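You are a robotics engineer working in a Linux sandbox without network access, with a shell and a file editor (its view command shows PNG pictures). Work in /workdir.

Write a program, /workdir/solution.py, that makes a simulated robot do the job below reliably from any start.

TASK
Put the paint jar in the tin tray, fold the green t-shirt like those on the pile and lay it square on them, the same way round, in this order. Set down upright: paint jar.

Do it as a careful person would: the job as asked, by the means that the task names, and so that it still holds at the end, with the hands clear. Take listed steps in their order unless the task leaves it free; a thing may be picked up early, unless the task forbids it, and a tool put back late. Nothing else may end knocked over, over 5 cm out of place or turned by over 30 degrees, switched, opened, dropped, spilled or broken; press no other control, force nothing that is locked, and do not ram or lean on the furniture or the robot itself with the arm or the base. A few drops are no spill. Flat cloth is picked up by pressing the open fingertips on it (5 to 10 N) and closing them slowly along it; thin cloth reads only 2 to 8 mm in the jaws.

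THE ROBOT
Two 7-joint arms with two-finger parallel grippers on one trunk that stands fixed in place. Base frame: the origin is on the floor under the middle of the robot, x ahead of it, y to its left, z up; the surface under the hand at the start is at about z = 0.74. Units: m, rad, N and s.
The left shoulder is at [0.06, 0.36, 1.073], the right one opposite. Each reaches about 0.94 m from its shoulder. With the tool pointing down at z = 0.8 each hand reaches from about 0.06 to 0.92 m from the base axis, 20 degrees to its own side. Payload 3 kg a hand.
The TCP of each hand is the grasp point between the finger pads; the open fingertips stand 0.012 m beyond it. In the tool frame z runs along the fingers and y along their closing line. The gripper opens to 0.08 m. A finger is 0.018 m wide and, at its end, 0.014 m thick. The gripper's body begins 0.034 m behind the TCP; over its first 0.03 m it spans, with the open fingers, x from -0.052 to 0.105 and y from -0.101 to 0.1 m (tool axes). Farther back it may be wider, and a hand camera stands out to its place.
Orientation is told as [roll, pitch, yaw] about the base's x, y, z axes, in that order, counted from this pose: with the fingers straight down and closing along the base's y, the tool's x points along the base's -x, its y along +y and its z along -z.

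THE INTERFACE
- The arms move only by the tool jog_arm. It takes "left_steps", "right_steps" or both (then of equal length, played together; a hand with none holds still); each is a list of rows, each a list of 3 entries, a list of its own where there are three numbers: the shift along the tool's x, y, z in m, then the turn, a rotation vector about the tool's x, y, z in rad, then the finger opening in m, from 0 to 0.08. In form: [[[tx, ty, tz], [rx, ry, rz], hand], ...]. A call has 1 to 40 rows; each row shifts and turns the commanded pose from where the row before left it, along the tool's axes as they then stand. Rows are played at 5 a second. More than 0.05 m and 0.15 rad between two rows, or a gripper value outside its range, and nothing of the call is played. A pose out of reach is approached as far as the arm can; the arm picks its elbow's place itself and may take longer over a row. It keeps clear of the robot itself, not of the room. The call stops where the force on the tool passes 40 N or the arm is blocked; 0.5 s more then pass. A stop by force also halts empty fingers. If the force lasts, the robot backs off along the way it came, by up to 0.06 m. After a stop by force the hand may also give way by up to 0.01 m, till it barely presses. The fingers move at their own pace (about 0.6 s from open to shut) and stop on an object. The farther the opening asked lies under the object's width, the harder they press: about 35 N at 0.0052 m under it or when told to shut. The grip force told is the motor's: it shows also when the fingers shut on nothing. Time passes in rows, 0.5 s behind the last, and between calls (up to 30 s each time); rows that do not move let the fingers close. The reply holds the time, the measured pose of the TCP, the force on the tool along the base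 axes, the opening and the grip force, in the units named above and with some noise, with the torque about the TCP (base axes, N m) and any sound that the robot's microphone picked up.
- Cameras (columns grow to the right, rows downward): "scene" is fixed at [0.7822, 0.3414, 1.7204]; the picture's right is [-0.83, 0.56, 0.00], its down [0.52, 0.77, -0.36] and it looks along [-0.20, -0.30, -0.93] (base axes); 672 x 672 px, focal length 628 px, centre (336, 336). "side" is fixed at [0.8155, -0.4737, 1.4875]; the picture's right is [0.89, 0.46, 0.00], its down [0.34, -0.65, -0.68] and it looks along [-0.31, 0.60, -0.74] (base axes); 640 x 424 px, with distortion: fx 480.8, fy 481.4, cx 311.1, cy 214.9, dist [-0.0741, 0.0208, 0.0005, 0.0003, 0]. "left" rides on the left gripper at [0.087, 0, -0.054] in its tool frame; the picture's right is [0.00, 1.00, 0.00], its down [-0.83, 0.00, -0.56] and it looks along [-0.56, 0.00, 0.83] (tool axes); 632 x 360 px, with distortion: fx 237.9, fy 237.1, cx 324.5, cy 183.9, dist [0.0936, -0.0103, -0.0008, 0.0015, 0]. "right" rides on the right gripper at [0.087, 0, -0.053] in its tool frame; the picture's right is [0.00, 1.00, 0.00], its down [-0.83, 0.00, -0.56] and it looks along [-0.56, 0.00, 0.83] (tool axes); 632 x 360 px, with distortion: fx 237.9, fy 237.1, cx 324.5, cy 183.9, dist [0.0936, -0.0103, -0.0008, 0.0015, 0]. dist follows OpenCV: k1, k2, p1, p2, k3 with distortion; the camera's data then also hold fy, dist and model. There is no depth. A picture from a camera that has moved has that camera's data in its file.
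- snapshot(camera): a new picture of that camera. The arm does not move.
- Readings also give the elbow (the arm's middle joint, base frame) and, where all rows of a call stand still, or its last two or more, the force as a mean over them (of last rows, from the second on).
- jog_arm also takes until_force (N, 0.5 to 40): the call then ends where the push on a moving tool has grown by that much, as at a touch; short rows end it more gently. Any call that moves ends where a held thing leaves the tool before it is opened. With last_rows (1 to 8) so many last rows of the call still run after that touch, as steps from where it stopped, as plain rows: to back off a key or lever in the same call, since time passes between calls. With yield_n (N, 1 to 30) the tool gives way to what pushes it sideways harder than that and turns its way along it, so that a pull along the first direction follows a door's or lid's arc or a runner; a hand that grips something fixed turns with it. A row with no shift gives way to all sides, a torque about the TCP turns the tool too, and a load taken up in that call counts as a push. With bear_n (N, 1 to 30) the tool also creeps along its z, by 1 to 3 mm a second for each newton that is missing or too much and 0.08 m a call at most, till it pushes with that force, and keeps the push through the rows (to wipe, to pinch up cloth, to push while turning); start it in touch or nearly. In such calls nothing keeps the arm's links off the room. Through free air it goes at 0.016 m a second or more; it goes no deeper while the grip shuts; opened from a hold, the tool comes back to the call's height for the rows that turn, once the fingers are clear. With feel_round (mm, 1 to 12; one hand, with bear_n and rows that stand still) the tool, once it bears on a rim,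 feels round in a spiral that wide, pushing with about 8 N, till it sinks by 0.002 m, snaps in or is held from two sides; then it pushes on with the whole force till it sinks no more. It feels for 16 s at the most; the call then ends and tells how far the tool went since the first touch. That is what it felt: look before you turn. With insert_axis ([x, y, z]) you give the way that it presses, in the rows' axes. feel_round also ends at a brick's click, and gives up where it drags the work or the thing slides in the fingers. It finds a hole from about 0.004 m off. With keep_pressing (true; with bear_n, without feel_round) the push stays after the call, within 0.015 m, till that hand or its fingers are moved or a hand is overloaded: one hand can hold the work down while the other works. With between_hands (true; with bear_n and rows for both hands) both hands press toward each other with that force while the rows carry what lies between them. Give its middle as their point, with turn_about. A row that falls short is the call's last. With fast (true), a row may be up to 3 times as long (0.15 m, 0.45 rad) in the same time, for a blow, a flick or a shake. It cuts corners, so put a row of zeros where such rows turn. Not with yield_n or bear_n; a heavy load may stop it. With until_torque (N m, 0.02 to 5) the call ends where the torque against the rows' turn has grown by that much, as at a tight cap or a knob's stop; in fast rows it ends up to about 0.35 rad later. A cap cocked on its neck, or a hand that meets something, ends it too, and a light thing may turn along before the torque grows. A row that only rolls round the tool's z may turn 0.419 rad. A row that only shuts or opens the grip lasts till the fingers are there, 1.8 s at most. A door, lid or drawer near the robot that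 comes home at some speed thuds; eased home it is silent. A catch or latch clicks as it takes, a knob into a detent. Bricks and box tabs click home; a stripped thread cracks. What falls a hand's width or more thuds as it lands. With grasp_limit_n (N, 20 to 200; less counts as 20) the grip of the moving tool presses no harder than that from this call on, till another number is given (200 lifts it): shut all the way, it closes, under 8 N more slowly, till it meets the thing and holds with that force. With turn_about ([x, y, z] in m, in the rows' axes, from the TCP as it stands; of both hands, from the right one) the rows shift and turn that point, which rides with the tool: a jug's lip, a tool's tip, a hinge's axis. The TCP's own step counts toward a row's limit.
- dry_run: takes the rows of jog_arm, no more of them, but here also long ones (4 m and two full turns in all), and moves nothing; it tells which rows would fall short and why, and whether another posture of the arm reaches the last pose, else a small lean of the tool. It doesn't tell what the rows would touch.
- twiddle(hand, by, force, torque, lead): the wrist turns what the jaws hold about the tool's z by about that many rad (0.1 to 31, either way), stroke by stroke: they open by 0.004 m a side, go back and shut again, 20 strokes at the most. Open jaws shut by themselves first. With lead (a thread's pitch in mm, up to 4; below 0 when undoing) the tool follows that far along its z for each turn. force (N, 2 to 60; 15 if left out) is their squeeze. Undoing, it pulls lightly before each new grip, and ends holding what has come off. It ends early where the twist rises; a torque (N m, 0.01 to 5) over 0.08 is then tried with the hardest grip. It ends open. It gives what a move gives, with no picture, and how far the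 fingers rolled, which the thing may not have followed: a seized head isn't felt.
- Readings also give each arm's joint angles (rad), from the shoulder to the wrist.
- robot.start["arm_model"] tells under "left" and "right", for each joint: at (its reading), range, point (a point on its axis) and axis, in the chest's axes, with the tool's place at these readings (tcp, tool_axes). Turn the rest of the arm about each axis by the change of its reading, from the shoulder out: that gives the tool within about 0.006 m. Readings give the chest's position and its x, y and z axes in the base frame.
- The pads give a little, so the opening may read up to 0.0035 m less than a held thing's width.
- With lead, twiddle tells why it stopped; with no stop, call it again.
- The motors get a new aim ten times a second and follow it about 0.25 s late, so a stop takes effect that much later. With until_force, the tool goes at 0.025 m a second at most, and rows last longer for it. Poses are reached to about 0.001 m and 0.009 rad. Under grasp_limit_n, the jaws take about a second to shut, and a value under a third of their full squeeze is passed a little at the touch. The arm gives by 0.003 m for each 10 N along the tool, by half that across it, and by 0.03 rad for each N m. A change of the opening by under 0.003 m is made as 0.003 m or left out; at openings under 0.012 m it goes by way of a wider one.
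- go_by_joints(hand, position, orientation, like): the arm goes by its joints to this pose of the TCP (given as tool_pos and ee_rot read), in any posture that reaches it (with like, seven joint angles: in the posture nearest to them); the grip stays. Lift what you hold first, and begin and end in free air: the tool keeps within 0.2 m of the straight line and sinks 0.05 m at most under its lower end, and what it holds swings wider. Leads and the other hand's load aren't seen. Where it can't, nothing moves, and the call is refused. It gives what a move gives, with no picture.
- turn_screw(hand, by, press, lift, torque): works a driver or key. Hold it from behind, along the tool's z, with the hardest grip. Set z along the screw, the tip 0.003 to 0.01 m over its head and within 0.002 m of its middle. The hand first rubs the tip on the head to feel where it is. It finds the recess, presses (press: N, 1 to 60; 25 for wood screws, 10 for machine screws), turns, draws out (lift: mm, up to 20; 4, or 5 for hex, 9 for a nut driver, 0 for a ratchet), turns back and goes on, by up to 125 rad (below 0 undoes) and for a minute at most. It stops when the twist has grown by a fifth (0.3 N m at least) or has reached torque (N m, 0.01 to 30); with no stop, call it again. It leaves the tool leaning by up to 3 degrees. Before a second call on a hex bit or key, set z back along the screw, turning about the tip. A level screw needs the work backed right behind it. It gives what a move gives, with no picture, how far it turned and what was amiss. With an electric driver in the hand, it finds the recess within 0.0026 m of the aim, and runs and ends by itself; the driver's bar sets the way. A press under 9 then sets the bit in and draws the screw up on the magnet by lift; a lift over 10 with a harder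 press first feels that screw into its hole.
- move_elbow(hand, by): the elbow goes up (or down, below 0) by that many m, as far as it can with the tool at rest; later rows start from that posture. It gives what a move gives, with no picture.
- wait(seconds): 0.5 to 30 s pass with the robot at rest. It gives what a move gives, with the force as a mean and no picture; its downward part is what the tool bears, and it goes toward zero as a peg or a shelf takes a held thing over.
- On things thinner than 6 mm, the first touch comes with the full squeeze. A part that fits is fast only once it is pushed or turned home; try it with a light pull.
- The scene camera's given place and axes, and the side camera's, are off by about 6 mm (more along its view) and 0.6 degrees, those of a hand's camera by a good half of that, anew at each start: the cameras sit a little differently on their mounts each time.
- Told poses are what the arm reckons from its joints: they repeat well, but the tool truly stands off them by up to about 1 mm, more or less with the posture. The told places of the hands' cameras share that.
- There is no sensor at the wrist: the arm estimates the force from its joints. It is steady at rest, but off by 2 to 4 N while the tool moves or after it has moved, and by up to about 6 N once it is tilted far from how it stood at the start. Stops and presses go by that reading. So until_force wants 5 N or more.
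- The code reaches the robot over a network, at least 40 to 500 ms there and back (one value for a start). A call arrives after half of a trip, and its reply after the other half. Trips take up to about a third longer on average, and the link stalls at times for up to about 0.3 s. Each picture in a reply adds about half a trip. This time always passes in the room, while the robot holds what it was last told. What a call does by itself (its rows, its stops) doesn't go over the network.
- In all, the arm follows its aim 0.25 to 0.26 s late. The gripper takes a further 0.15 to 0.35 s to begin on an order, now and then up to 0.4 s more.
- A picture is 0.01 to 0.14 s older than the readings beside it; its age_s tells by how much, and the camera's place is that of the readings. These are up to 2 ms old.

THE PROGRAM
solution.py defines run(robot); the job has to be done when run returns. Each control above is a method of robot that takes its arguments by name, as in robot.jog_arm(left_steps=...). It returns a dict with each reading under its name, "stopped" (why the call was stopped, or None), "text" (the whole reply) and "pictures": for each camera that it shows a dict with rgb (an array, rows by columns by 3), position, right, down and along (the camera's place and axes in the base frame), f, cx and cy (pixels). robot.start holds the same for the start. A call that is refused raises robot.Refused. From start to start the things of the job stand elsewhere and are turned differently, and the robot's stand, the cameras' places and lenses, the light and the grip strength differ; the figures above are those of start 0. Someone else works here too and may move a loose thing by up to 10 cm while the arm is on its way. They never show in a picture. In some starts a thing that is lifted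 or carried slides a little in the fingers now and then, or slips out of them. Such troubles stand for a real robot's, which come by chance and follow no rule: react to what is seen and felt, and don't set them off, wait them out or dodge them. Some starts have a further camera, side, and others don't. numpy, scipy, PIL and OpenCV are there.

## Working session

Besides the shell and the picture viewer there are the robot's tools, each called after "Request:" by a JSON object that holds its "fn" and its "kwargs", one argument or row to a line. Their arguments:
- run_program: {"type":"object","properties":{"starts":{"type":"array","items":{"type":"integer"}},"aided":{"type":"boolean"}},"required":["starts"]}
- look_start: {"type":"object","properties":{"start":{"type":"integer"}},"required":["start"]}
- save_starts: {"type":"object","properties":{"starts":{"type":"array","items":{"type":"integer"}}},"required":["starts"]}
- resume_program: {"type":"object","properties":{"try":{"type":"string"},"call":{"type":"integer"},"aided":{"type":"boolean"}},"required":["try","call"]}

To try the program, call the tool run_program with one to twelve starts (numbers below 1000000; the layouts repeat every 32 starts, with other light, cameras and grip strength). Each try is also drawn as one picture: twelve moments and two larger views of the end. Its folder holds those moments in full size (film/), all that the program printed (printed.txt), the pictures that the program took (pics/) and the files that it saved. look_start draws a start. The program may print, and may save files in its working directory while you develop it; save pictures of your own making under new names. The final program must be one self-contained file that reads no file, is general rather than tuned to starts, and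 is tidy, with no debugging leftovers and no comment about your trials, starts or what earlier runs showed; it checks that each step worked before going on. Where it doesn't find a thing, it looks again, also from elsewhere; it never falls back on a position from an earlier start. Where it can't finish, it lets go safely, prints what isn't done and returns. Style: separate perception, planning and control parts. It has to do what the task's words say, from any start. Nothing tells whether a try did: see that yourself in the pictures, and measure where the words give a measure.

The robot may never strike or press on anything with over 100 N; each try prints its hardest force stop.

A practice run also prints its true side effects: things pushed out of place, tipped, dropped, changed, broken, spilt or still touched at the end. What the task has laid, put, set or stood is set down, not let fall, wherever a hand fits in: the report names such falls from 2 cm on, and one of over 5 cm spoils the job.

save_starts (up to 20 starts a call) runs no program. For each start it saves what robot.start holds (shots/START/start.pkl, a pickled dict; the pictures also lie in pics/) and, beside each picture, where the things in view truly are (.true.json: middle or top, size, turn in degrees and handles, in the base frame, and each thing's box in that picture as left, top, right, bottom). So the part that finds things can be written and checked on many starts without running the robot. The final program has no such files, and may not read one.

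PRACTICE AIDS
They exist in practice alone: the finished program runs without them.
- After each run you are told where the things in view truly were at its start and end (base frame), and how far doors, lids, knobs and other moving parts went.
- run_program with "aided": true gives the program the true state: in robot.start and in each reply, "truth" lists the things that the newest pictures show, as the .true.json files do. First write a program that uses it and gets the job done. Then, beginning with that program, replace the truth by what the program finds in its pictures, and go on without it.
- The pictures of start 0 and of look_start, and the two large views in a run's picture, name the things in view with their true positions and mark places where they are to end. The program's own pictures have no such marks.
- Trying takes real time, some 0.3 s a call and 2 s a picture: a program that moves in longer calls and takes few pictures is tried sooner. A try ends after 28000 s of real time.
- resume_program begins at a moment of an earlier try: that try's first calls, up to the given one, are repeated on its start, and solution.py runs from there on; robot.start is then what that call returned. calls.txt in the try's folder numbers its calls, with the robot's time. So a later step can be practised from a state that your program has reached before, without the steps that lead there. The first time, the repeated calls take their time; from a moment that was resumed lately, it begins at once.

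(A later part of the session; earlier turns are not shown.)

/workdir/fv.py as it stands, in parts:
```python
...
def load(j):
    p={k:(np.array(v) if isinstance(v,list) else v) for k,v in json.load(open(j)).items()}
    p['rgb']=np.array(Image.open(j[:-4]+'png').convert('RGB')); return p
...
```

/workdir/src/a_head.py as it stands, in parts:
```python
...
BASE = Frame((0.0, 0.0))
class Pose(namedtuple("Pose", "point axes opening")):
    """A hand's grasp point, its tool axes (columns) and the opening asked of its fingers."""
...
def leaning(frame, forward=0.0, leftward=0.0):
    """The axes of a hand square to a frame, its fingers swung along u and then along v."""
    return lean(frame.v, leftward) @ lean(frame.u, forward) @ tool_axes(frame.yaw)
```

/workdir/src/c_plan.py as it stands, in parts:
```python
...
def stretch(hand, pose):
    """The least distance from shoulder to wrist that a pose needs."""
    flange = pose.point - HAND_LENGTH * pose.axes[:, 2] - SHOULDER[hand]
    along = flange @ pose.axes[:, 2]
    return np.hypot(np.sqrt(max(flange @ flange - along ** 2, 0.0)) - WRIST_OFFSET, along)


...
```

Request:
{"fn": "run_program", "kwargs": {
  "starts": [1,4,7,8,9,13,19,20,25,28,30,31],
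  "aided": true
}}

```text
start 1: the program ran to its end; ended at 177 s after 106 calls; force stops 0; side effects: none; picture: runs/045_start1/film.png
truly, at the start (base frame, m): paint jar middle [0.612, 0.181, 0.764], turned -23.0 degrees; tin tray top [0.837, 0.258, 0.744], turned -104.0 degrees; green t-shirt middle [0.628, -0.182, 0.742], its own corners (two of the hem, then the upper outer ends) [[0.427, -0.384, 0.742], [0.372, -0.056, 0.742], [0.7, 0.086, 0.743], [0.783, -0.412, 0.743]], the middle of its top edge [0.828, -0.149, 0.742], 100% lying open; folded green t-shirt middle [0.538, 0.379, 0.771], turned -89.0 degrees; folded green t-shirt middle [0.537, 0.37, 0.75], turned -92.0 degrees; tin tray middle [0.837, 0.258, 0.75], turned -104.0 degrees
truly, at the end (base frame, m): paint jar middle [0.836, 0.255, 0.768], turned -26.0 degrees; tin tray top [0.837, 0.258, 0.744], turned -104.0 degrees; green t-shirt middle [0.519, 0.38, 0.793], its own corners (two of the hem, then the upper outer ends) [[0.619, 0.434, 0.783], [0.605, 0.291, 0.787], [0.545, 0.432, 0.799], [0.542, 0.345, 0.783]], the middle of its top edge [0.635, 0.38, 0.783], 29% lying open; folded green t-shirt middle [0.538, 0.379, 0.771], turned -89.0 degrees; folded green t-shirt middle [0.537, 0.37, 0.75], turned -92.0 degrees
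variant {'LAY_LEFT': {'left': 0.004, 'right': 0.014}}
! set_jar_down 20.5 gap 0.001 stopped in row 3 (left hand): the held thing left the tool; the comman
Taking the jar again: stopped in row 3 (left hand): the held thing left the tool; the commanded pose is now the measured one
B(len 0.449 w 0.177 0.180) B(len 0.229 w 0.177 0.180) [-3.  1. -1.] [-3.  3. -1.]

start 4: the program ran to its end; ended at 151 s after 96 calls; force stops 0; side effects: none; picture: runs/045_start4/film.png
truly, at the start (base frame, m): paint jar middle [0.697, 0.277, 0.764], turned -109.0 degrees; tin tray top [0.767, 0.484, 0.744], turned -104.0 degrees; green t-shirt middle [0.614, -0.089, 0.742], its own corners (two of the hem, then the upper outer ends) [[0.4, -0.278, 0.742], [0.367, 0.054, 0.742], [0.704, 0.173, 0.743], [0.753, -0.329, 0.743]], the middle of its top edge [0.816, -0.07, 0.742], 100% lying open; folded green t-shirt middle [0.498, 0.408, 0.771], turned -90.0 degrees; folded green t-shirt middle [0.496, 0.399, 0.75], turned -93.0 degrees
truly, at the end (base frame, m): paint jar middle [0.77, 0.482, 0.768], turned -109.0 degrees; tin tray top [0.767, 0.484, 0.744], turned -104.0 degrees; green t-shirt middle [0.488, 0.399, 0.795], its own corners (two of the hem, then the upper outer ends) [[0.601, 0.456, 0.783], [0.576, 0.32, 0.788], [0.505, 0.389, 0.791], [0.514, 0.342, 0.783]], the middle of its top edge [0.595, 0.412, 0.788], 25% lying open; folded green t-shirt middle [0.498, 0.408, 0.771], turned -90.0 degrees; folded green t-shirt middle [0.496, 0.399, 0.75], turned -93.0 degrees; tin tray middle [0.767, 0.484, 0.75], turned -104.0 degrees
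variant {'LAY_LEFT': {'left': 0.002, 'right': 0.022}}
B(len 0.444 w 0.169 0.185) B(len 0.226 w 0.182 0.184) [-3.  0. -1.] [ 1. -1.  0.]

start 7: the program ran to its end; ended at 208 s after 103 calls; force stops 0; side effects: none; picture: runs/045_start7/film.png
truly, at the start (base frame, m): paint jar middle [0.613, 0.112, 0.764], turned 14.0 degrees; tin tray top [0.773, 0.364, 0.744], turned -80.0 degrees; green t-shirt middle [0.693, -0.156, 0.742], its own corners (two of the hem, then the upper outer ends) [[0.466, -0.328, 0.742], [0.458, 0.005, 0.742], [0.802, 0.099, 0.743], [0.814, -0.405, 0.743]], the middle of its top edge [0.896, -0.151, 0.742], 100% lying open; folded green t-shirt middle [0.51, 0.316, 0.771], turned -83.0 degrees; folded green t-shirt middle [0.512, 0.312, 0.75], turned -86.0 degrees; tin tray middle [0.773, 0.364, 0.75], turned -80.0 degrees
truly, at the end (base frame, m): paint jar middle [0.772, 0.361, 0.768], turned 14.0 degrees; tin tray top [0.773, 0.364, 0.744], turned -80.0 degrees; green t-shirt middle [0.495, 0.316, 0.794], its own corners (two of the hem, then the upper outer ends) [[0.579, 0.346, 0.783], [0.602, 0.275, 0.787], [0.526, 0.343, 0.8], [0.526, 0.315, 0.783]], the middle of its top edge [0.605, 0.342, 0.783], 28% lying open; folded green t-shirt middle [0.51, 0.316, 0.771], turned -83.0 degrees; folded green t-shirt middle [0.512, 0.312, 0.75], turned -86.0 degrees
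variant {'LAY_LEFT': {'left': 0.004, 'right': 0.014}}
B(len 0.444 w 0.178 0.186) B(len 0.227 w 0.183 0.186) [-1.  3. -0.] [-1.  5. -0.]

start 8: the program ran to its end; ended at 172 s after 94 calls; force stops 0; side effects: none; picture: runs/045_start8/film.png
truly, at the start (base frame, m): paint jar middle [0.715, 0.158, 0.764], turned -130.0 degrees; tin tray top [0.783, 0.349, 0.744], turned -92.0 degrees; green t-shirt middle [0.632, -0.173, 0.742], its own corners (two of the hem, then the upper outer ends) [[0.435, -0.379, 0.742], [0.374, -0.052, 0.742], [0.698, 0.096, 0.743], [0.791, -0.4, 0.743]], the middle of its top edge [0.831, -0.136, 0.742], 100% lying open; folded green t-shirt middle [0.523, 0.34, 0.771], turned -72.0 degrees; folded green t-shirt middle [0.525, 0.335, 0.75], turned -75.0 degrees; tin tray middle [0.783, 0.349, 0.75], turned -92.0 degrees
truly, at the end (base frame, m): paint jar middle [0.783, 0.355, 0.768], turned -131.0 degrees; tin tray top [0.783, 0.349, 0.744], turned -92.0 degrees; green t-shirt middle [0.517, 0.332, 0.793], its own corners (two of the hem, then the upper outer ends) [[0.597, 0.429, 0.783], [0.619, 0.289, 0.788], [0.542, 0.366, 0.791], [0.55, 0.298, 0.783]], the middle of its top edge [0.621, 0.376, 0.785], 29% lying open; folded green t-shirt middle [0.523, 0.34, 0.771], turned -72.0 degrees; folded green t-shirt middle [0.525, 0.335, 0.75], turned -75.0 degrees
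variant {'LAY_LEFT': {'left': 0.002, 'right': 0.022}}
B(len 0.443 w 0.176 0.187) B(len 0.229 w 0.183 0.186) [-4. -3. -1.] [-1.  4. -0.]

start 9: the program ran to its end; ended at 181 s after 92 calls; force stops 0; side effects: none; picture: runs/045_start9/film.png
truly, at the start (base frame, m): paint jar middle [0.743, 0.203, 0.764], turned -86.0 degrees; tin tray top [0.742, 0.406, 0.744], turned -95.0 degrees; green t-shirt middle [0.558, -0.112, 0.742], its own corners (two of the hem, then the upper outer ends) [[0.351, -0.308, 0.742], [0.307, 0.022, 0.742], [0.639, 0.153, 0.743], [0.705, -0.347, 0.743]], the middle of its top edge [0.759, -0.085, 0.742], 100% lying open; folded green t-shirt middle [0.484, 0.356, 0.771], turned -79.0 degrees; folded green t-shirt middle [0.486, 0.354, 0.75], turned -82.0 degrees; tin tray middle [0.742, 0.406, 0.75], turned -95.0 degrees
truly, at the end (base frame, m): paint jar middle [0.744, 0.403, 0.768], turned -86.0 degrees; tin tray top [0.742, 0.406, 0.744], turned -95.0 degrees; green t-shirt middle [0.469, 0.357, 0.794], its own corners (two of the hem, then the upper outer ends) [[0.558, 0.386, 0.783], [0.567, 0.328, 0.788], [0.52, 0.327, 0.797], [0.501, 0.361, 0.783]], the middle of its top edge [0.574, 0.379, 0.786], 27% lying open; folded green t-shirt middle [0.484, 0.356, 0.771], turned -79.0 degrees; folded green t-shirt middle [0.486, 0.354, 0.75], turned -82.0 degrees
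variant {'LAY_LEFT': {'left': 0.004, 'right': 0.014}}
B(len 0.438 w 0.167 0.183) B(len 0.224 w 0.178 0.183) [-6.  2. -2.] [-1. -3. -0.]

start 13: the program ran to its end; ended at 166 s after 96 calls; force stops 0; side effects: none; picture: runs/045_start13/film.png
truly, at the start (base frame, m): paint jar middle [0.626, 0.203, 0.764], turned -127.0 degrees; tin tray top [0.683, 0.376, 0.744], turned -113.0 degrees; green t-shirt middle [0.494, -0.108, 0.742], its own corners (two of the hem, then the upper outer ends) [[0.27, -0.284, 0.742], [0.256, 0.049, 0.742], [0.598, 0.149, 0.743], [0.619, -0.355, 0.743]], the middle of its top edge [0.697, -0.099, 0.742], 100% lying open; folded green t-shirt middle [0.427, 0.287, 0.771], turned -96.0 degrees; tin tray middle [0.683, 0.376, 0.75], turned -113.0 degrees; folded green t-shirt middle [0.424, 0.273, 0.75], turned -99.0 degrees
truly, at the end (base frame, m): paint jar middle [0.687, 0.373, 0.768], turned -127.0 degrees; tin tray top [0.683, 0.376, 0.744], turned -113.0 degrees; green t-shirt middle [0.416, 0.286, 0.794], its own corners (two of the hem, then the upper outer ends) [[0.502, 0.325, 0.786], [0.517, 0.231, 0.787], [0.45, 0.277, 0.788], [0.423, 0.243, 0.783]], the middle of its top edge [0.522, 0.277, 0.791], 27% lying open; tin tray middle [0.683, 0.376, 0.75], turned -113.0 degrees; folded green t-shirt middle [0.427, 0.287, 0.771], turned -96.0 degrees; folded green t-shirt middle [0.424, 0.273, 0.75], turned -99.0 degrees
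variant {'LAY_LEFT': {'left': 0.002, 'right': 0.022}}
B(len 0.447 w 0.170 0.185) B(len 0.221 w 0.185 0.189) [-3.  1. -1.] [-2.  1. -1.]

start 19: the program ran to its end; ended at 158 s after 93 calls; force stops 0; side effects: none; picture: runs/045_start19/film.png
truly, at the start (base frame, m): paint jar middle [0.795, 0.205, 0.764], turned -115.0 degrees; tin tray top [0.767, 0.369, 0.744], turned -86.0 degrees; green t-shirt middle [0.633, -0.155, 0.742], its own corners (two of the hem, then the upper outer ends) [[0.475, -0.393, 0.742], [0.357, -0.081, 0.742], [0.651, 0.122, 0.743], [0.829, -0.351, 0.743]], the middle of its top edge [0.822, -0.083, 0.742], 100% lying open; folded green t-shirt middle [0.486, 0.224, 0.771], turned -84.0 degrees; folded green t-shirt middle [0.488, 0.219, 0.75], turned -87.0 degrees; tin tray middle [0.767, 0.369, 0.75], turned -86.0 degrees
truly, at the end (base frame, m): paint jar middle [0.767, 0.371, 0.768], turned -116.0 degrees; tin tray top [0.767, 0.369, 0.744], turned -86.0 degrees; green t-shirt middle [0.473, 0.218, 0.795], its own corners (two of the hem, then the upper outer ends) [[0.573, 0.265, 0.783], [0.57, 0.154, 0.787], [0.492, 0.265, 0.799], [0.454, 0.2, 0.783]], the middle of its top edge [0.579, 0.241, 0.79], 26% lying open; folded green t-shirt middle [0.486, 0.224, 0.771], turned -84.0 degrees; folded green t-shirt middle [0.488, 0.219, 0.75], turned -87.0 degrees
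variant {'LAY_LEFT': {'left': 0.004, 'right': 0.014}}
B(len 0.431 w 0.163 0.178) B(len 0.217 w 0.174 0.177) [-3. -2. -1.] [-3. -4. -1.]

start 20: the program ran to its end; ended at 150 s after 124 calls; force stops 0; side effects: none; picture: runs/045_start20/film.png
truly, at the start (base frame, m): paint jar middle [0.787, 0.154, 0.764], turned 171.0 degrees; tin tray top [0.82, 0.343, 0.744], turned -57.0 degrees; green t-shirt middle [0.605, -0.183, 0.742], its own corners (two of the hem, then the upper outer ends) [[0.379, -0.357, 0.742], [0.368, -0.025, 0.742], [0.711, 0.073, 0.743], [0.729, -0.431, 0.743]], the middle of its top edge [0.808, -0.176, 0.742], 100% lying open; folded green t-shirt middle [0.516, 0.228, 0.771], turned -81.0 degrees; folded green t-shirt middle [0.518, 0.226, 0.75], turned -83.0 degrees; tin tray middle [0.82, 0.343, 0.75], turned -57.0 degrees
truly, at the end (base frame, m): paint jar middle [0.857, 0.127, 0.764], turned 170.0 degrees; tin tray top [0.82, 0.343, 0.744], turned -57.0 degrees; green t-shirt middle [0.605, -0.183, 0.742], its own corners (two of the hem, then the upper outer ends) [[0.379, -0.357, 0.742], [0.368, -0.025, 0.742], [0.711, 0.073, 0.743], [0.729, -0.431, 0.743]], the middle of its top edge [0.808, -0.176, 0.742], 100% lying open; tin tray middle [0.82, 0.343, 0.75], turned -57.0 degrees; folded green t-shirt middle [0.516, 0.228, 0.771], turned -81.0 degrees; folded green t-shirt middle [0.518, 0.226, 0.75], turned -83.0 degrees
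variant {'LAY_LEFT': {'left': 0.002, 'right': 0.022}}
! set_jar_down 13.3 gap 0.001 stopped in row 3 (left hand): the held thing left the tool; the comman
Taking the jar again: stopped in row 3 (left hand): the held thing left the tool; the commanded pose is now the measured one
! grip_jar 34.0 gap 0.074 
! grip_jar 34.9 gap 0.070 
! grip_jar 35.8 gap 0.067 
Taking the jar again: the arm cannot follow its path
Taking the jar again: the arm cannot follow its path
Taking the jar again: the arm cannot follow its path
Taking the jar again: the arm cannot follow its path
Taking the jar again: the arm cannot follow its path
Taking the jar again: the arm cannot follow its path
Not done: the jar in the tray, the shirt folded and on the pile (the jar did not stay in the tray).
[0. 0. 0.] [0. 0. 0.]

start 25: the program ran to its end; ended at 167 s after 87 calls; force stops 0; side effects: none; picture: runs/045_start25/film.png
truly, at the start (base frame, m): paint jar middle [0.701, 0.183, 0.764], turned 18.0 degrees; tin tray top [0.723, 0.324, 0.744], turned -75.0 degrees; green t-shirt middle [0.511, -0.137, 0.742], its own corners (two of the hem, then the upper outer ends) [[0.273, -0.295, 0.742], [0.286, 0.038, 0.742], [0.636, 0.11, 0.743], [0.616, -0.394, 0.743]], the middle of its top edge [0.714, -0.145, 0.742], 100% lying open; folded green t-shirt middle [0.431, 0.298, 0.771], turned -86.0 degrees; folded green t-shirt middle [0.433, 0.292, 0.75], turned -88.0 degrees; tin tray middle [0.723, 0.324, 0.75], turned -75.0 degrees
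truly, at the end (base frame, m): paint jar middle [0.72, 0.322, 0.768], turned 18.0 degrees; tin tray top [0.723, 0.324, 0.744], turned -75.0 degrees; green t-shirt middle [0.417, 0.293, 0.794], its own corners (two of the hem, then the upper outer ends) [[0.507, 0.343, 0.783], [0.514, 0.244, 0.787], [0.467, 0.263, 0.795], [0.419, 0.25, 0.783]], the middle of its top edge [0.528, 0.316, 0.783], 27% lying open; folded green t-shirt middle [0.431, 0.298, 0.771], turned -86.0 degrees; folded green t-shirt middle [0.433, 0.292, 0.75], turned -88.0 degrees
variant {'LAY_LEFT': {'left': 0.004, 'right': 0.014}}
B(len 0.433 w 0.166 0.179) B(len 0.221 w 0.175 0.178) [-3.  0. -1.] [-5.  3. -2.]

start 28: the program ran to its end; ended at 166 s after 93 calls; force stops 0; side effects: none; picture: runs/045_start28/film.png
truly, at the start (base frame, m): paint jar middle [0.674, 0.169, 0.764], turned 141.0 degrees; tin tray top [0.675, 0.388, 0.744], turned -114.0 degrees; green t-shirt middle [0.529, -0.177, 0.742], its own corners (two of the hem, then the upper outer ends) [[0.3, -0.347, 0.742], [0.295, -0.014, 0.742], [0.64, 0.077, 0.743], [0.648, -0.428, 0.743]], the middle of its top edge [0.732, -0.174, 0.742], 100% lying open; folded green t-shirt middle [0.43, 0.283, 0.771], turned -102.0 degrees; folded green t-shirt middle [0.427, 0.272, 0.75], turned -105.0 degrees; tin tray middle [0.675, 0.388, 0.75], turned -114.0 degrees
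truly, at the end (base frame, m): paint jar middle [0.677, 0.389, 0.768], turned 141.0 degrees; tin tray top [0.675, 0.388, 0.744], turned -114.0 degrees; green t-shirt middle [0.415, 0.282, 0.794], its own corners (two of the hem, then the upper outer ends) [[0.523, 0.307, 0.783], [0.491, 0.194, 0.788], [0.453, 0.247, 0.789], [0.405, 0.226, 0.783]], the middle of its top edge [0.528, 0.279, 0.792], 27% lying open; folded green t-shirt middle [0.43, 0.283, 0.771], turned -102.0 degrees; folded green t-shirt middle [0.427, 0.272, 0.75], turned -105.0 degrees
variant {'LAY_LEFT': {'left': 0.002, 'right': 0.022}}
B(len 0.431 w 0.166 0.179) B(len 0.220 w 0.174 0.178) [-0.  1. -0.] [ 1. -4.  1.]

start 30: the program ran to its end; ended at 165 s after 92 calls; force stops 0; side effects: none; picture: runs/045_start30/film.png
truly, at the start (base frame, m): paint jar middle [0.715, 0.168, 0.764], turned -178.0 degrees; tin tray top [0.843, 0.34, 0.744], turned -130.0 degrees; green t-shirt middle [0.599, -0.161, 0.742], its own corners (two of the hem, then the upper outer ends) [[0.381, -0.344, 0.742], [0.355, -0.012, 0.742], [0.694, 0.1, 0.743], [0.733, -0.403, 0.743]], the middle of its top edge [0.801, -0.145, 0.742], 100% lying open; folded green t-shirt middle [0.529, 0.238, 0.771], turned -77.0 degrees; folded green t-shirt middle [0.531, 0.236, 0.75], turned -79.0 degrees; tin tray middle [0.843, 0.34, 0.75], turned -130.0 degrees
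truly, at the end (base frame, m): paint jar middle [0.841, 0.336, 0.768], turned -179.0 degrees; tin tray top [0.843, 0.34, 0.744], turned -130.0 degrees; green t-shirt middle [0.523, 0.231, 0.793], its own corners (two of the hem, then the upper outer ends) [[0.613, 0.309, 0.783], [0.636, 0.176, 0.783], [0.567, 0.215, 0.788], [0.55, 0.181, 0.782]], the middle of its top edge [0.626, 0.267, 0.789], 27% lying open; folded green t-shirt middle [0.529, 0.238, 0.771], turned -77.0 degrees; folded green t-shirt middle [0.531, 0.236, 0.75], turned -79.0 degrees
variant {'LAY_LEFT': {'left': 0.004, 'right': 0.014}}
B(len 0.436 w 0.164 0.179) B(len 0.222 w 0.174 0.178) [-0.  5. -0.] [-1.  6. -0.]

start 31: the program ran to its end; ended at 157 s after 94 calls; force stops 0; side effects: none; picture: runs/045_start31/film.png
truly, at the start (base frame, m): paint jar middle [0.769, 0.119, 0.764], turned 55.0 degrees; tin tray top [0.719, 0.353, 0.744], turned -125.0 degrees; green t-shirt middle [0.55, -0.159, 0.742], its own corners (two of the hem, then the upper outer ends) [[0.341, -0.353, 0.742], [0.3, -0.023, 0.742], [0.633, 0.105, 0.743], [0.695, -0.396, 0.743]], the middle of its top edge [0.751, -0.134, 0.742], 100% lying open; folded green t-shirt middle [0.419, 0.309, 0.771], turned -93.0 degrees; folded green t-shirt middle [0.417, 0.298, 0.75], turned -96.0 degrees; tin tray middle [0.719, 0.353, 0.75], turned -125.0 degrees
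truly, at the end (base frame, m): paint jar middle [0.72, 0.352, 0.768], turned 55.0 degrees; tin tray top [0.719, 0.353, 0.744], turned -125.0 degrees; green t-shirt middle [0.407, 0.309, 0.794], its own corners (two of the hem, then the upper outer ends) [[0.51, 0.349, 0.783], [0.494, 0.232, 0.787], [0.419, 0.326, 0.791], [0.418, 0.259, 0.783]], the middle of its top edge [0.517, 0.311, 0.789], 27% lying open; folded green t-shirt middle [0.419, 0.309, 0.771], turned -93.0 degrees; folded green t-shirt middle [0.417, 0.298, 0.75], turned -96.0 degrees
variant {'LAY_LEFT': {'left': 0.002, 'right': 0.022}}
B(len 0.440 w 0.165 0.185) B(len 0.221 w 0.176 0.184) [-5.  3. -2.] [-1.  2. -0.]
```

```bash
cd /workdir; python3 tq.py last; python3 fv.py last
```

```text
  1 FL   83   98 FR   89  -90 NL -123   72 NR -108  -93 rect 189 208 ext 191 213 neck   97    0 top 34
  4 FL   85   91 FR   90  -91 NL -115   53 NR -101  -91 rect 183 202 ext 183 206 neck   96    4 top 37
  7 FL   83  102 FR   88  -90 NL -110   80 NR -102  -90 rect 193 193 ext 193 198 neck   97   14 top 34
  8 FL   94   94 FR   88 -103 NL  -83   85 NR -109  -88 rect 197 198 ext 197 204 neck  104    3 top 39
  9 FL   86   95 FR   87  -90 NL -105   88 NR -110  -76 rect 185 197 ext 185 197 neck   92    5 top 34
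 13 FL   81   97 FR  100  -95 NL  -86   90 NR  -96  -91 rect 191 197 ext 192 197 neck   95    0 top 37
 19 FL   79   88 FR   87  -91 NL -111   61 NR  -99 -104 rect 179 192 ext 192 199 neck   94    7 top 41
 25 FL   82   96 FR   97  -84 NL -112   69 NR  -98  -93 rect 182 196 ext 189 209 neck   98   11 top 35
 28 FL   80   95 FR   92  -86 NL -111   76 NR  -95  -95 rect 183 192 ext 191 203 neck   96   16 top 37
 30 FL   91   90 FR   97  -87 NL -102   71 NR  -92  -94 rect 178 194 ext 185 200 neck  101    6 top 35
 31 FL   83   96 FR   90  -86 NL -106   79 NR  -99  -92 rect 183 190 ext 188 196 neck   97    7 top 38
avg FL   84   95 FR   91  -90 NL -106   75 NR -101  -91 rect 186 196 ext 190 202 neck   97    6 top 37
 sd FL    4    3 FR    4    4 NL   11   10 NR    5    6 rect   5   4 ext   4   5 neck    2    5 top 2
     1 print off u  -3 v  -1 yaw   1 | beyond pile: near   9 far   0 right  12 left   8
     4 print off u   2 v  -3 yaw   2 | beyond pile: near  -1 far   5 right   7 left  -1
     7 print off u   0 v   7 yaw   2 | beyond pile: near   8 far  10 right   1 left   9
     8 print off u   5 v  -7 yaw  -6 | beyond pile: near  -1 far   9 right  17 left   6
     9 print off u  -1 v   0 yaw  -2 | beyond pile: near   2 far  -1 right   2 left   6
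    13 print off u  -3 v  -0 yaw   3 | beyond pile: near  -1 far   8 right   8 left   5
    19 print off u  -1 v   0 yaw   6 | beyond pile: near  -0 far   7 right  11 left   0
20 no view IndexError('list index out of range')
    25 print off u   4 v   1 yaw   8 | beyond pile: near  -0 far   4 right   5 left   3
    28 print off u   3 v   1 yaw   4 | beyond pile: near   5 far   4 right   6 left   3
    30 print off u   6 v  -3 yaw  -0 | beyond pile: near  -1 far   5 right   8 left   0
    31 print off u  -2 v   4 yaw   4 | beyond pile: near  -0 far   9 right   6 left   6
```

View /workdir/tmp/a.png

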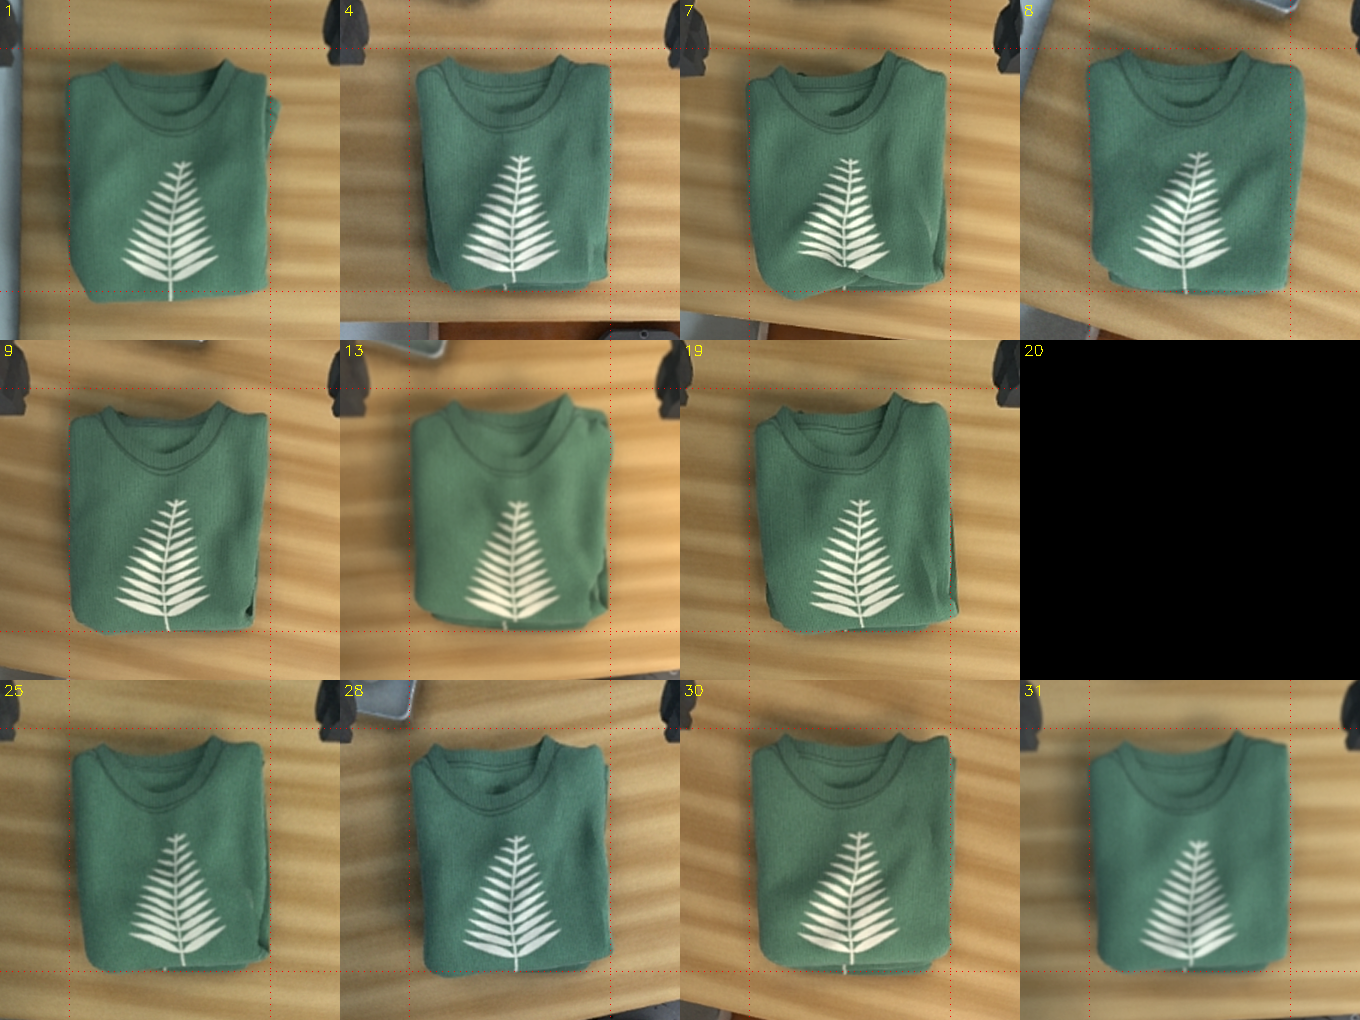

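```bash
cd /workdir; cut -c1-260 runs/045_start20/log.txt | head -40; cat runs/044_start20/printed.txt; python3 - <<'EOF'
import pickle,glob
for f in sorted(glob.glob('/workdir/runs/045_start20/t*.pkl'))[:12]:
    T=pickle.load(open(f,'rb')); T=T['things'] if isinstance(T,dict) else T
    print(f[-25:],[t['centre'] for t in T if t['name']=='paint jar'])
EOF
grep -l "Taking the jar" runs/*/printed.txt | wc -l; ls -d runs/0[2-4]* | wc -l
```

```text
   1.3 start          n3   gap 0.002 l [0.52 0.28 1.16] w0.0800 F[ 1 -1 -3] r [ 0.579 -0.171  1.16 ] w0.0800 F[ 2 -1  0] el 0.35 q 0.1 0.1 0.0 1.5 | 0.2 0.1 0.1 1.7 | 
   5.0 grip_jar       n9   gap 0.002 l [0.756 0.152 0.899] w0.0800 F[ 0 -1  0] el 0.29 q 0.2 0.1 -0.1 1.0 | 
   6.7 grip_jar       n3   gap 0.001 l [0.79  0.152 0.814] w0.0800 F[ 0 -2  0] el 0.29 q 0.2 0.1 -0.1 1.0 | 
   7.8 grip_jar       n1   gap 0.002 l [0.792 0.151 0.807] w0.0800 F[-1  0  0] el 0.29 q 0.2 0.1 -0.1 1.0 | 
   9.9 grip_jar       n7  {'until_force': 7} gap 0.001 l [0.792 0.151 0.774] w0.0800 F[-1  0 -1] el 0.28 q 0.2 0.1 -0.1 0.9 | 
  11.9 grip_jar       n1   gap 0.000 l [0.792 0.151 0.774] w0.0430 F[-1  0 -1] el 0.28 q 0.2 0.1 -0.1 0.9 | 
== grip_jar 
  13.3 set_jar_down   n3   gap 0.001 l [0.792 0.152 0.807] w0.0329 F[-1 -1  0] el 0.29 q 0.2 0.1 -0.1 0.9 | stopped in row 3 (left hand): the held thing left the tool; the commanded pose i
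clock: 13.3
left_tool_pos: [0.7915, 0.1516, 0.8069]
left_ee_rot: [-0.002, -0.004, 0.0]
left_wrist_force: [-1.3, -1.2, -0.5]
left_moment: [0.21, -0.13, -0.08]
left_width: 0.0329
left_finger_force: 0.0
left_joint angles: [0.22, 1.016, 0.087, 1.18, -0.091, 0.946, 0.318]
left_elbow: [0.3631, 0.2851, 1.1701]
right_tool_pos: [0.5794, -0.17, 1.16]
right_ee_rot: [0.004, 0.3, 0.007]
right_wrist_force: [0.7, 0.8, -0.3]
right_moment: [-0.07, 0.14, 0.01]
right_width: 0.08
right_finger_force: 0.1
right_joint angles: [0.197, 0.169, 0.129, 1.585, 0.075, 1.674, 0.319]
right_elbow: [0.189, -0.3229, 1.371]
left
  16.4 put_jar_in_tray n8   gap 0.000 l [0.791 0.152 0.9  ] w0.0584 F[-1  0  1] el 0.29 q 0.2 0.1 -0.1 1.1 | 
  18.9 put_jar_in_tray n9   gap 0.002 l [0.52  0.28  1.159] w0.0800 F[1 0 0] el 0.35 q 0.1 0.1 0.0 1.5 | 
  22.4 grip_jar       n9   gap 0.002 l [0.754 0.149 0.899] w0.0800 F[ 0 -2  0] el 0.29 q 0.2 0.1 -0.1 1.0 | 
  24.1 grip_jar       n3   gap 0.001 l [0.788 0.148 0.815] w0.0800 F[ 0 -2 -1] el 0.28 q 0.2 0.1 -0.1 1.0 | 
== grip_jar 
  26.5 put_jar_in_tray n7   gap 0.001 l [0.788 0.149 0.9  ] w0.0800 F[ 0 -1  0] el 0.29 q 0.2 0.1 -0.1 1.1 | 
  28.9 put_jar_in_tray n9   gap 0.003 l [0.52  0.282 1.158] w0.0800 F[ 1 -1  0] el 0.35 q 0.1 0.1 0.0 1.5 | 
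  32.7 grip_jar       n10  gap 0.004 l [0.825 0.125 0.898] w0.0800 F[ 0 -2  0] el 0.27 q 0.3 0.1 -0.1 1.3 | 
  34.0 grip_jar       n2   gap 0.074 l [0.83  0.125 0.883] w0.0800 F[ 0 -2  1] el 0.26 q 0.3 0.1 -0.1 1.4 | 
clock: 34.0
left_tool_pos: [0.8305, 0.1248, 0.8829]
left_ee_rot: [0.002, 0.005, 0.0]
left_wrist_force: [-0.4, -1.7, 0.9]
left_moment: [0.24, -0.04, 0.17]
B(len 0.441 w 0.170 0.177) B(len 0.222 w 0.177 0.177) [-2.  3. -1.] [-2.  7. -1.]
045_start20/t01_start.pkl [[0.787, 0.154, 0.764]]
0/t02_put_jar_in_tray.pkl [[0.787, 0.154, 0.764]]
0/t03_put_jar_in_tray.pkl [[0.787, 0.154, 0.764]]
_start20/t04_grip_jar.pkl [[0.787, 0.154, 0.764]]
_start20/t05_grip_jar.pkl [[0.787, 0.154, 0.764]]
0/t06_put_jar_in_tray.pkl [[0.786, 0.15, 0.764]]
0/t07_put_jar_in_tray.pkl [[0.786, 0.15, 0.764]]
_start20/t08_grip_jar.pkl [[0.786, 0.15, 0.764]]
_start20/t09_grip_jar.pkl [[0.857, 0.127, 0.764]]
0/t10_put_jar_in_tray.pkl [[0.857, 0.127, 0.764]]
0/t11_put_jar_in_tray.pkl [[0.857, 0.127, 0.764]]
_start20/t12_grip_jar.pkl [[0.857, 0.127, 0.764]]
5
206
```

```bash
cd /workdir; python3 - <<'EOF'
import pickle,glob,numpy as np
n=0
for d in sorted(glob.glob('runs/0*')):
    fs=sorted(glob.glob(d+'/t*.pkl'))
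    if not fs: continue
    n+=1
    last={}
    for f in fs:
        try: T=pickle.load(open(f,'rb')); T=T['things'] if isinstance(T,dict) else T
        except Exception: continue
        tag=f.split('/')[-1]
        for t in T:
            if not isinstance(t,dict) or 'centre' not in t: continue
            k=t['name']+('%.2f'%t['centre'][2] if 'folded' in t['name'] else '')
            c=np.array(t['centre'])
            if k in last and np.linalg.norm(c-last[k][0])>0.015:
                if k=='paint jar' and c[2]>0.766: pass
                elif k=='green t-shirt' and not any(s in tag for s in('jar','calibrate','start')): pass
                else: print(d[5:],k,last[k][1],last[k][0],tag,c)
            last[k]=(c,tag)
print(n)
import json
J=[];Tr=[]
for d in glob.glob('shots/*'):
    f=glob.glob(d+'/pics/*scene.true.json')+glob.glob(d+'/*scene.true.json')
    if not f: continue
    T=json.load(open(f[0])); T=T['things'] if isinstance(T,dict) else T
    for t in T:
        if t['name']=='paint jar': J.append(t['centre'][:2])
        if t['name']=='tin tray': Tr.append((t.get('centre') or t.get('top'))[:2])
for X in (J,Tr):
    X=np.array(X); r=np.hypot(X[:,0]-.06,X[:,1]-.36); print(len(X),X.min(0),X.max(0),np.sort(r).round(2))
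EOF
```

```text
034_start17 paint jar t04_grip_jar.pkl [0.619 0.181 0.764] t05_grip_jar.pkl [0.597 0.231 0.764]
034_start29 paint jar t04_grip_jar.pkl [0.724 0.197 0.764] t05_grip_jar.pkl [0.786 0.145 0.764]
038_start27 folded green t-shirt0.77 t14_measure_pile.pkl [0.576 0.492 0.771] t15_measure_pile.pkl [0.603 0.373 0.771]
038_start27 folded green t-shirt0.75 t14_measure_pile.pkl [0.578 0.49  0.75 ] t15_measure_pile.pkl [0.603 0.383 0.75 ]
038_start27 folded green t-shirt0.77 t19_smooth.pkl [0.603 0.373 0.771] t20_stack.pkl [0.584 0.491 0.771]
038_start27 folded green t-shirt0.75 t19_smooth.pkl [0.603 0.383 0.75 ] t20_stack.pkl [0.584 0.498 0.75 ]
040_start1 paint jar t04_grip_jar.pkl [0.612 0.181 0.764] t05_grip_jar.pkl [0.667 0.169 0.764]
040_start26 paint jar t04_grip_jar.pkl [0.741 0.125 0.764] t05_grip_jar.pkl [0.677 0.145 0.764]
040_start59 folded green t-shirt0.77 t14_measure_pile.pkl [0.576 0.492 0.771] t15_measure_pile.pkl [0.605 0.344 0.771]
040_start59 folded green t-shirt0.75 t14_measure_pile.pkl [0.578 0.49  0.75 ] t15_measure_pile.pkl [0.606 0.354 0.75 ]
041_start11 folded green t-shirt0.77 t14_measure_pile.pkl [0.567 0.358 0.771] t15_measure_pile.pkl [0.564 0.318 0.771]
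041_start11 folded green t-shirt0.75 t14_measure_pile.pkl [0.564 0.345 0.75 ] t15_measure_pile.pkl [0.563 0.314 0.75 ]
041_start2 paint jar t04_grip_jar.pkl [0.718 0.163 0.764] t05_grip_jar.pkl [0.652 0.147 0.764]
043_start59 folded green t-shirt0.77 t18_measure_pile.pkl [0.576 0.492 0.771] t19_measure_pile.pkl [0.606 0.358 0.771]
043_start59 folded green t-shirt0.75 t18_measure_pile.pkl [0.578 0.49  0.75 ] t19_measure_pile.pkl [0.606 0.367 0.75 ]
044_start19 paint jar t04_grip_jar.pkl [0.795 0.205 0.764] t05_grip_jar.pkl [0.85  0.176 0.764]
045_start1 paint jar t04_grip_jar.pkl [0.612 0.181 0.764] t05_grip_jar.pkl [0.687 0.192 0.764]
045_start1 paint jar t05_grip_jar.pkl [0.687 0.192 0.764] t06_put_jar_in_tray.pkl [0.707 0.195 0.764]
045_start20 paint jar t08_grip_jar.pkl [0.786 0.15  0.764] t09_grip_jar.pkl [0.857 0.127 0.764]
148
44 [0.612 0.112] [0.801 0.314] [0.58 0.59 0.59 0.61 0.61 0.62 0.63 0.64 0.64 0.65 0.65 0.66 0.68 0.68
 0.68 0.69 0.69 0.7  0.7  0.7  0.7  0.7  0.72 0.72 0.72 0.72 0.72 0.72
 0.72 0.72 0.72 0.72 0.72 0.72 0.72 0.73 0.74 0.74 0.75 0.75 0.75 0.76
 0.77 0.77]
82 [0.654 0.258] [0.859 0.484] [0.59 0.59 0.6  0.6  0.62 0.62 0.62 0.62 0.65 0.65 0.66 0.66 0.66 0.66
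 0.66 0.66 0.68 0.68 0.68 0.68 0.68 0.68 0.68 0.68 0.68 0.68 0.69 0.69
 0.7  0.7  0.71 0.71 0.71 0.71 0.71 0.71 0.72 0.72 0.72 0.72 0.72 0.72
 0.72 0.73 0.73 0.75 0.75 0.75 0.75 0.75 0.76 0.76 0.76 0.76 0.76 0.76
 0.77 0.77 0.78 0.78 0.78 0.78 0.78 0.78 0.79 0.79 0.8  0.8  0.8  0.8
 0.8  0.8  0.8  0.8  0.8  0.8  0.8  0.8  0.8  0.8  0.8  0.8 ]
```

```bash
cd /workdir; python3 - <<'EOF'
exec(open('src/a_head.py').read()+open('src/c_plan.py').read())
for p in (0,.1,.2,.3,.4,.5,.6,.7,.8):
    out=[]
    for z in (0.775,0.81):
      for lim in (0.70,0.715):
        for d in np.arange(0.6,1.0,0.002):
            if stretch('left',Pose(np.array([0.06+d,0.36,z]),leaning(BASE,p),0))>lim: break
        out.append(round(d,3))
    print(p,out, 'body clear %.3f'%(0.035+0.034*np.cos(p)-0.105*np.sin(p)))
print(stretch('left',Pose(np.array([0.8305, 0.1248, 0.8829]),leaning(BASE,0),0)),stretch('left',Pose(np.array([0.792, 0.151, 0.774]),leaning(BASE,0),0)),stretch('left',Pose(np.array([0.843, 0.34, 0.78]),leaning(BASE,0),0)))
EOF
```

```text
0 [np.float64(0.784), np.float64(0.798), np.float64(0.786), np.float64(0.802)] body clear 0.069
0.1 [np.float64(0.802), np.float64(0.818), np.float64(0.806), np.float64(0.822)] body clear 0.058
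0.2 [np.float64(0.82), np.float64(0.834), np.float64(0.824), np.float64(0.84)] body clear 0.047
0.3 [np.float64(0.834), np.float64(0.85), np.float64(0.84), np.float64(0.856)] body clear 0.036
0.4 [np.float64(0.848), np.float64(0.864), np.float64(0.854), np.float64(0.87)] body clear 0.025
0.5 [np.float64(0.86), np.float64(0.874), np.float64(0.866), np.float64(0.882)] body clear 0.014
0.6 [np.float64(0.868), np.float64(0.884), np.float64(0.876), np.float64(0.892)] body clear 0.004
0.7 [np.float64(0.874), np.float64(0.89), np.float64(0.882), np.float64(0.898)] body clear -0.007
0.8 [np.float64(0.876), np.float64(0.892), np.float64(0.886), np.float64(0.902)] body clear -0.017
0.717797691635575 0.6795090894372547 0.7005541035709311
```

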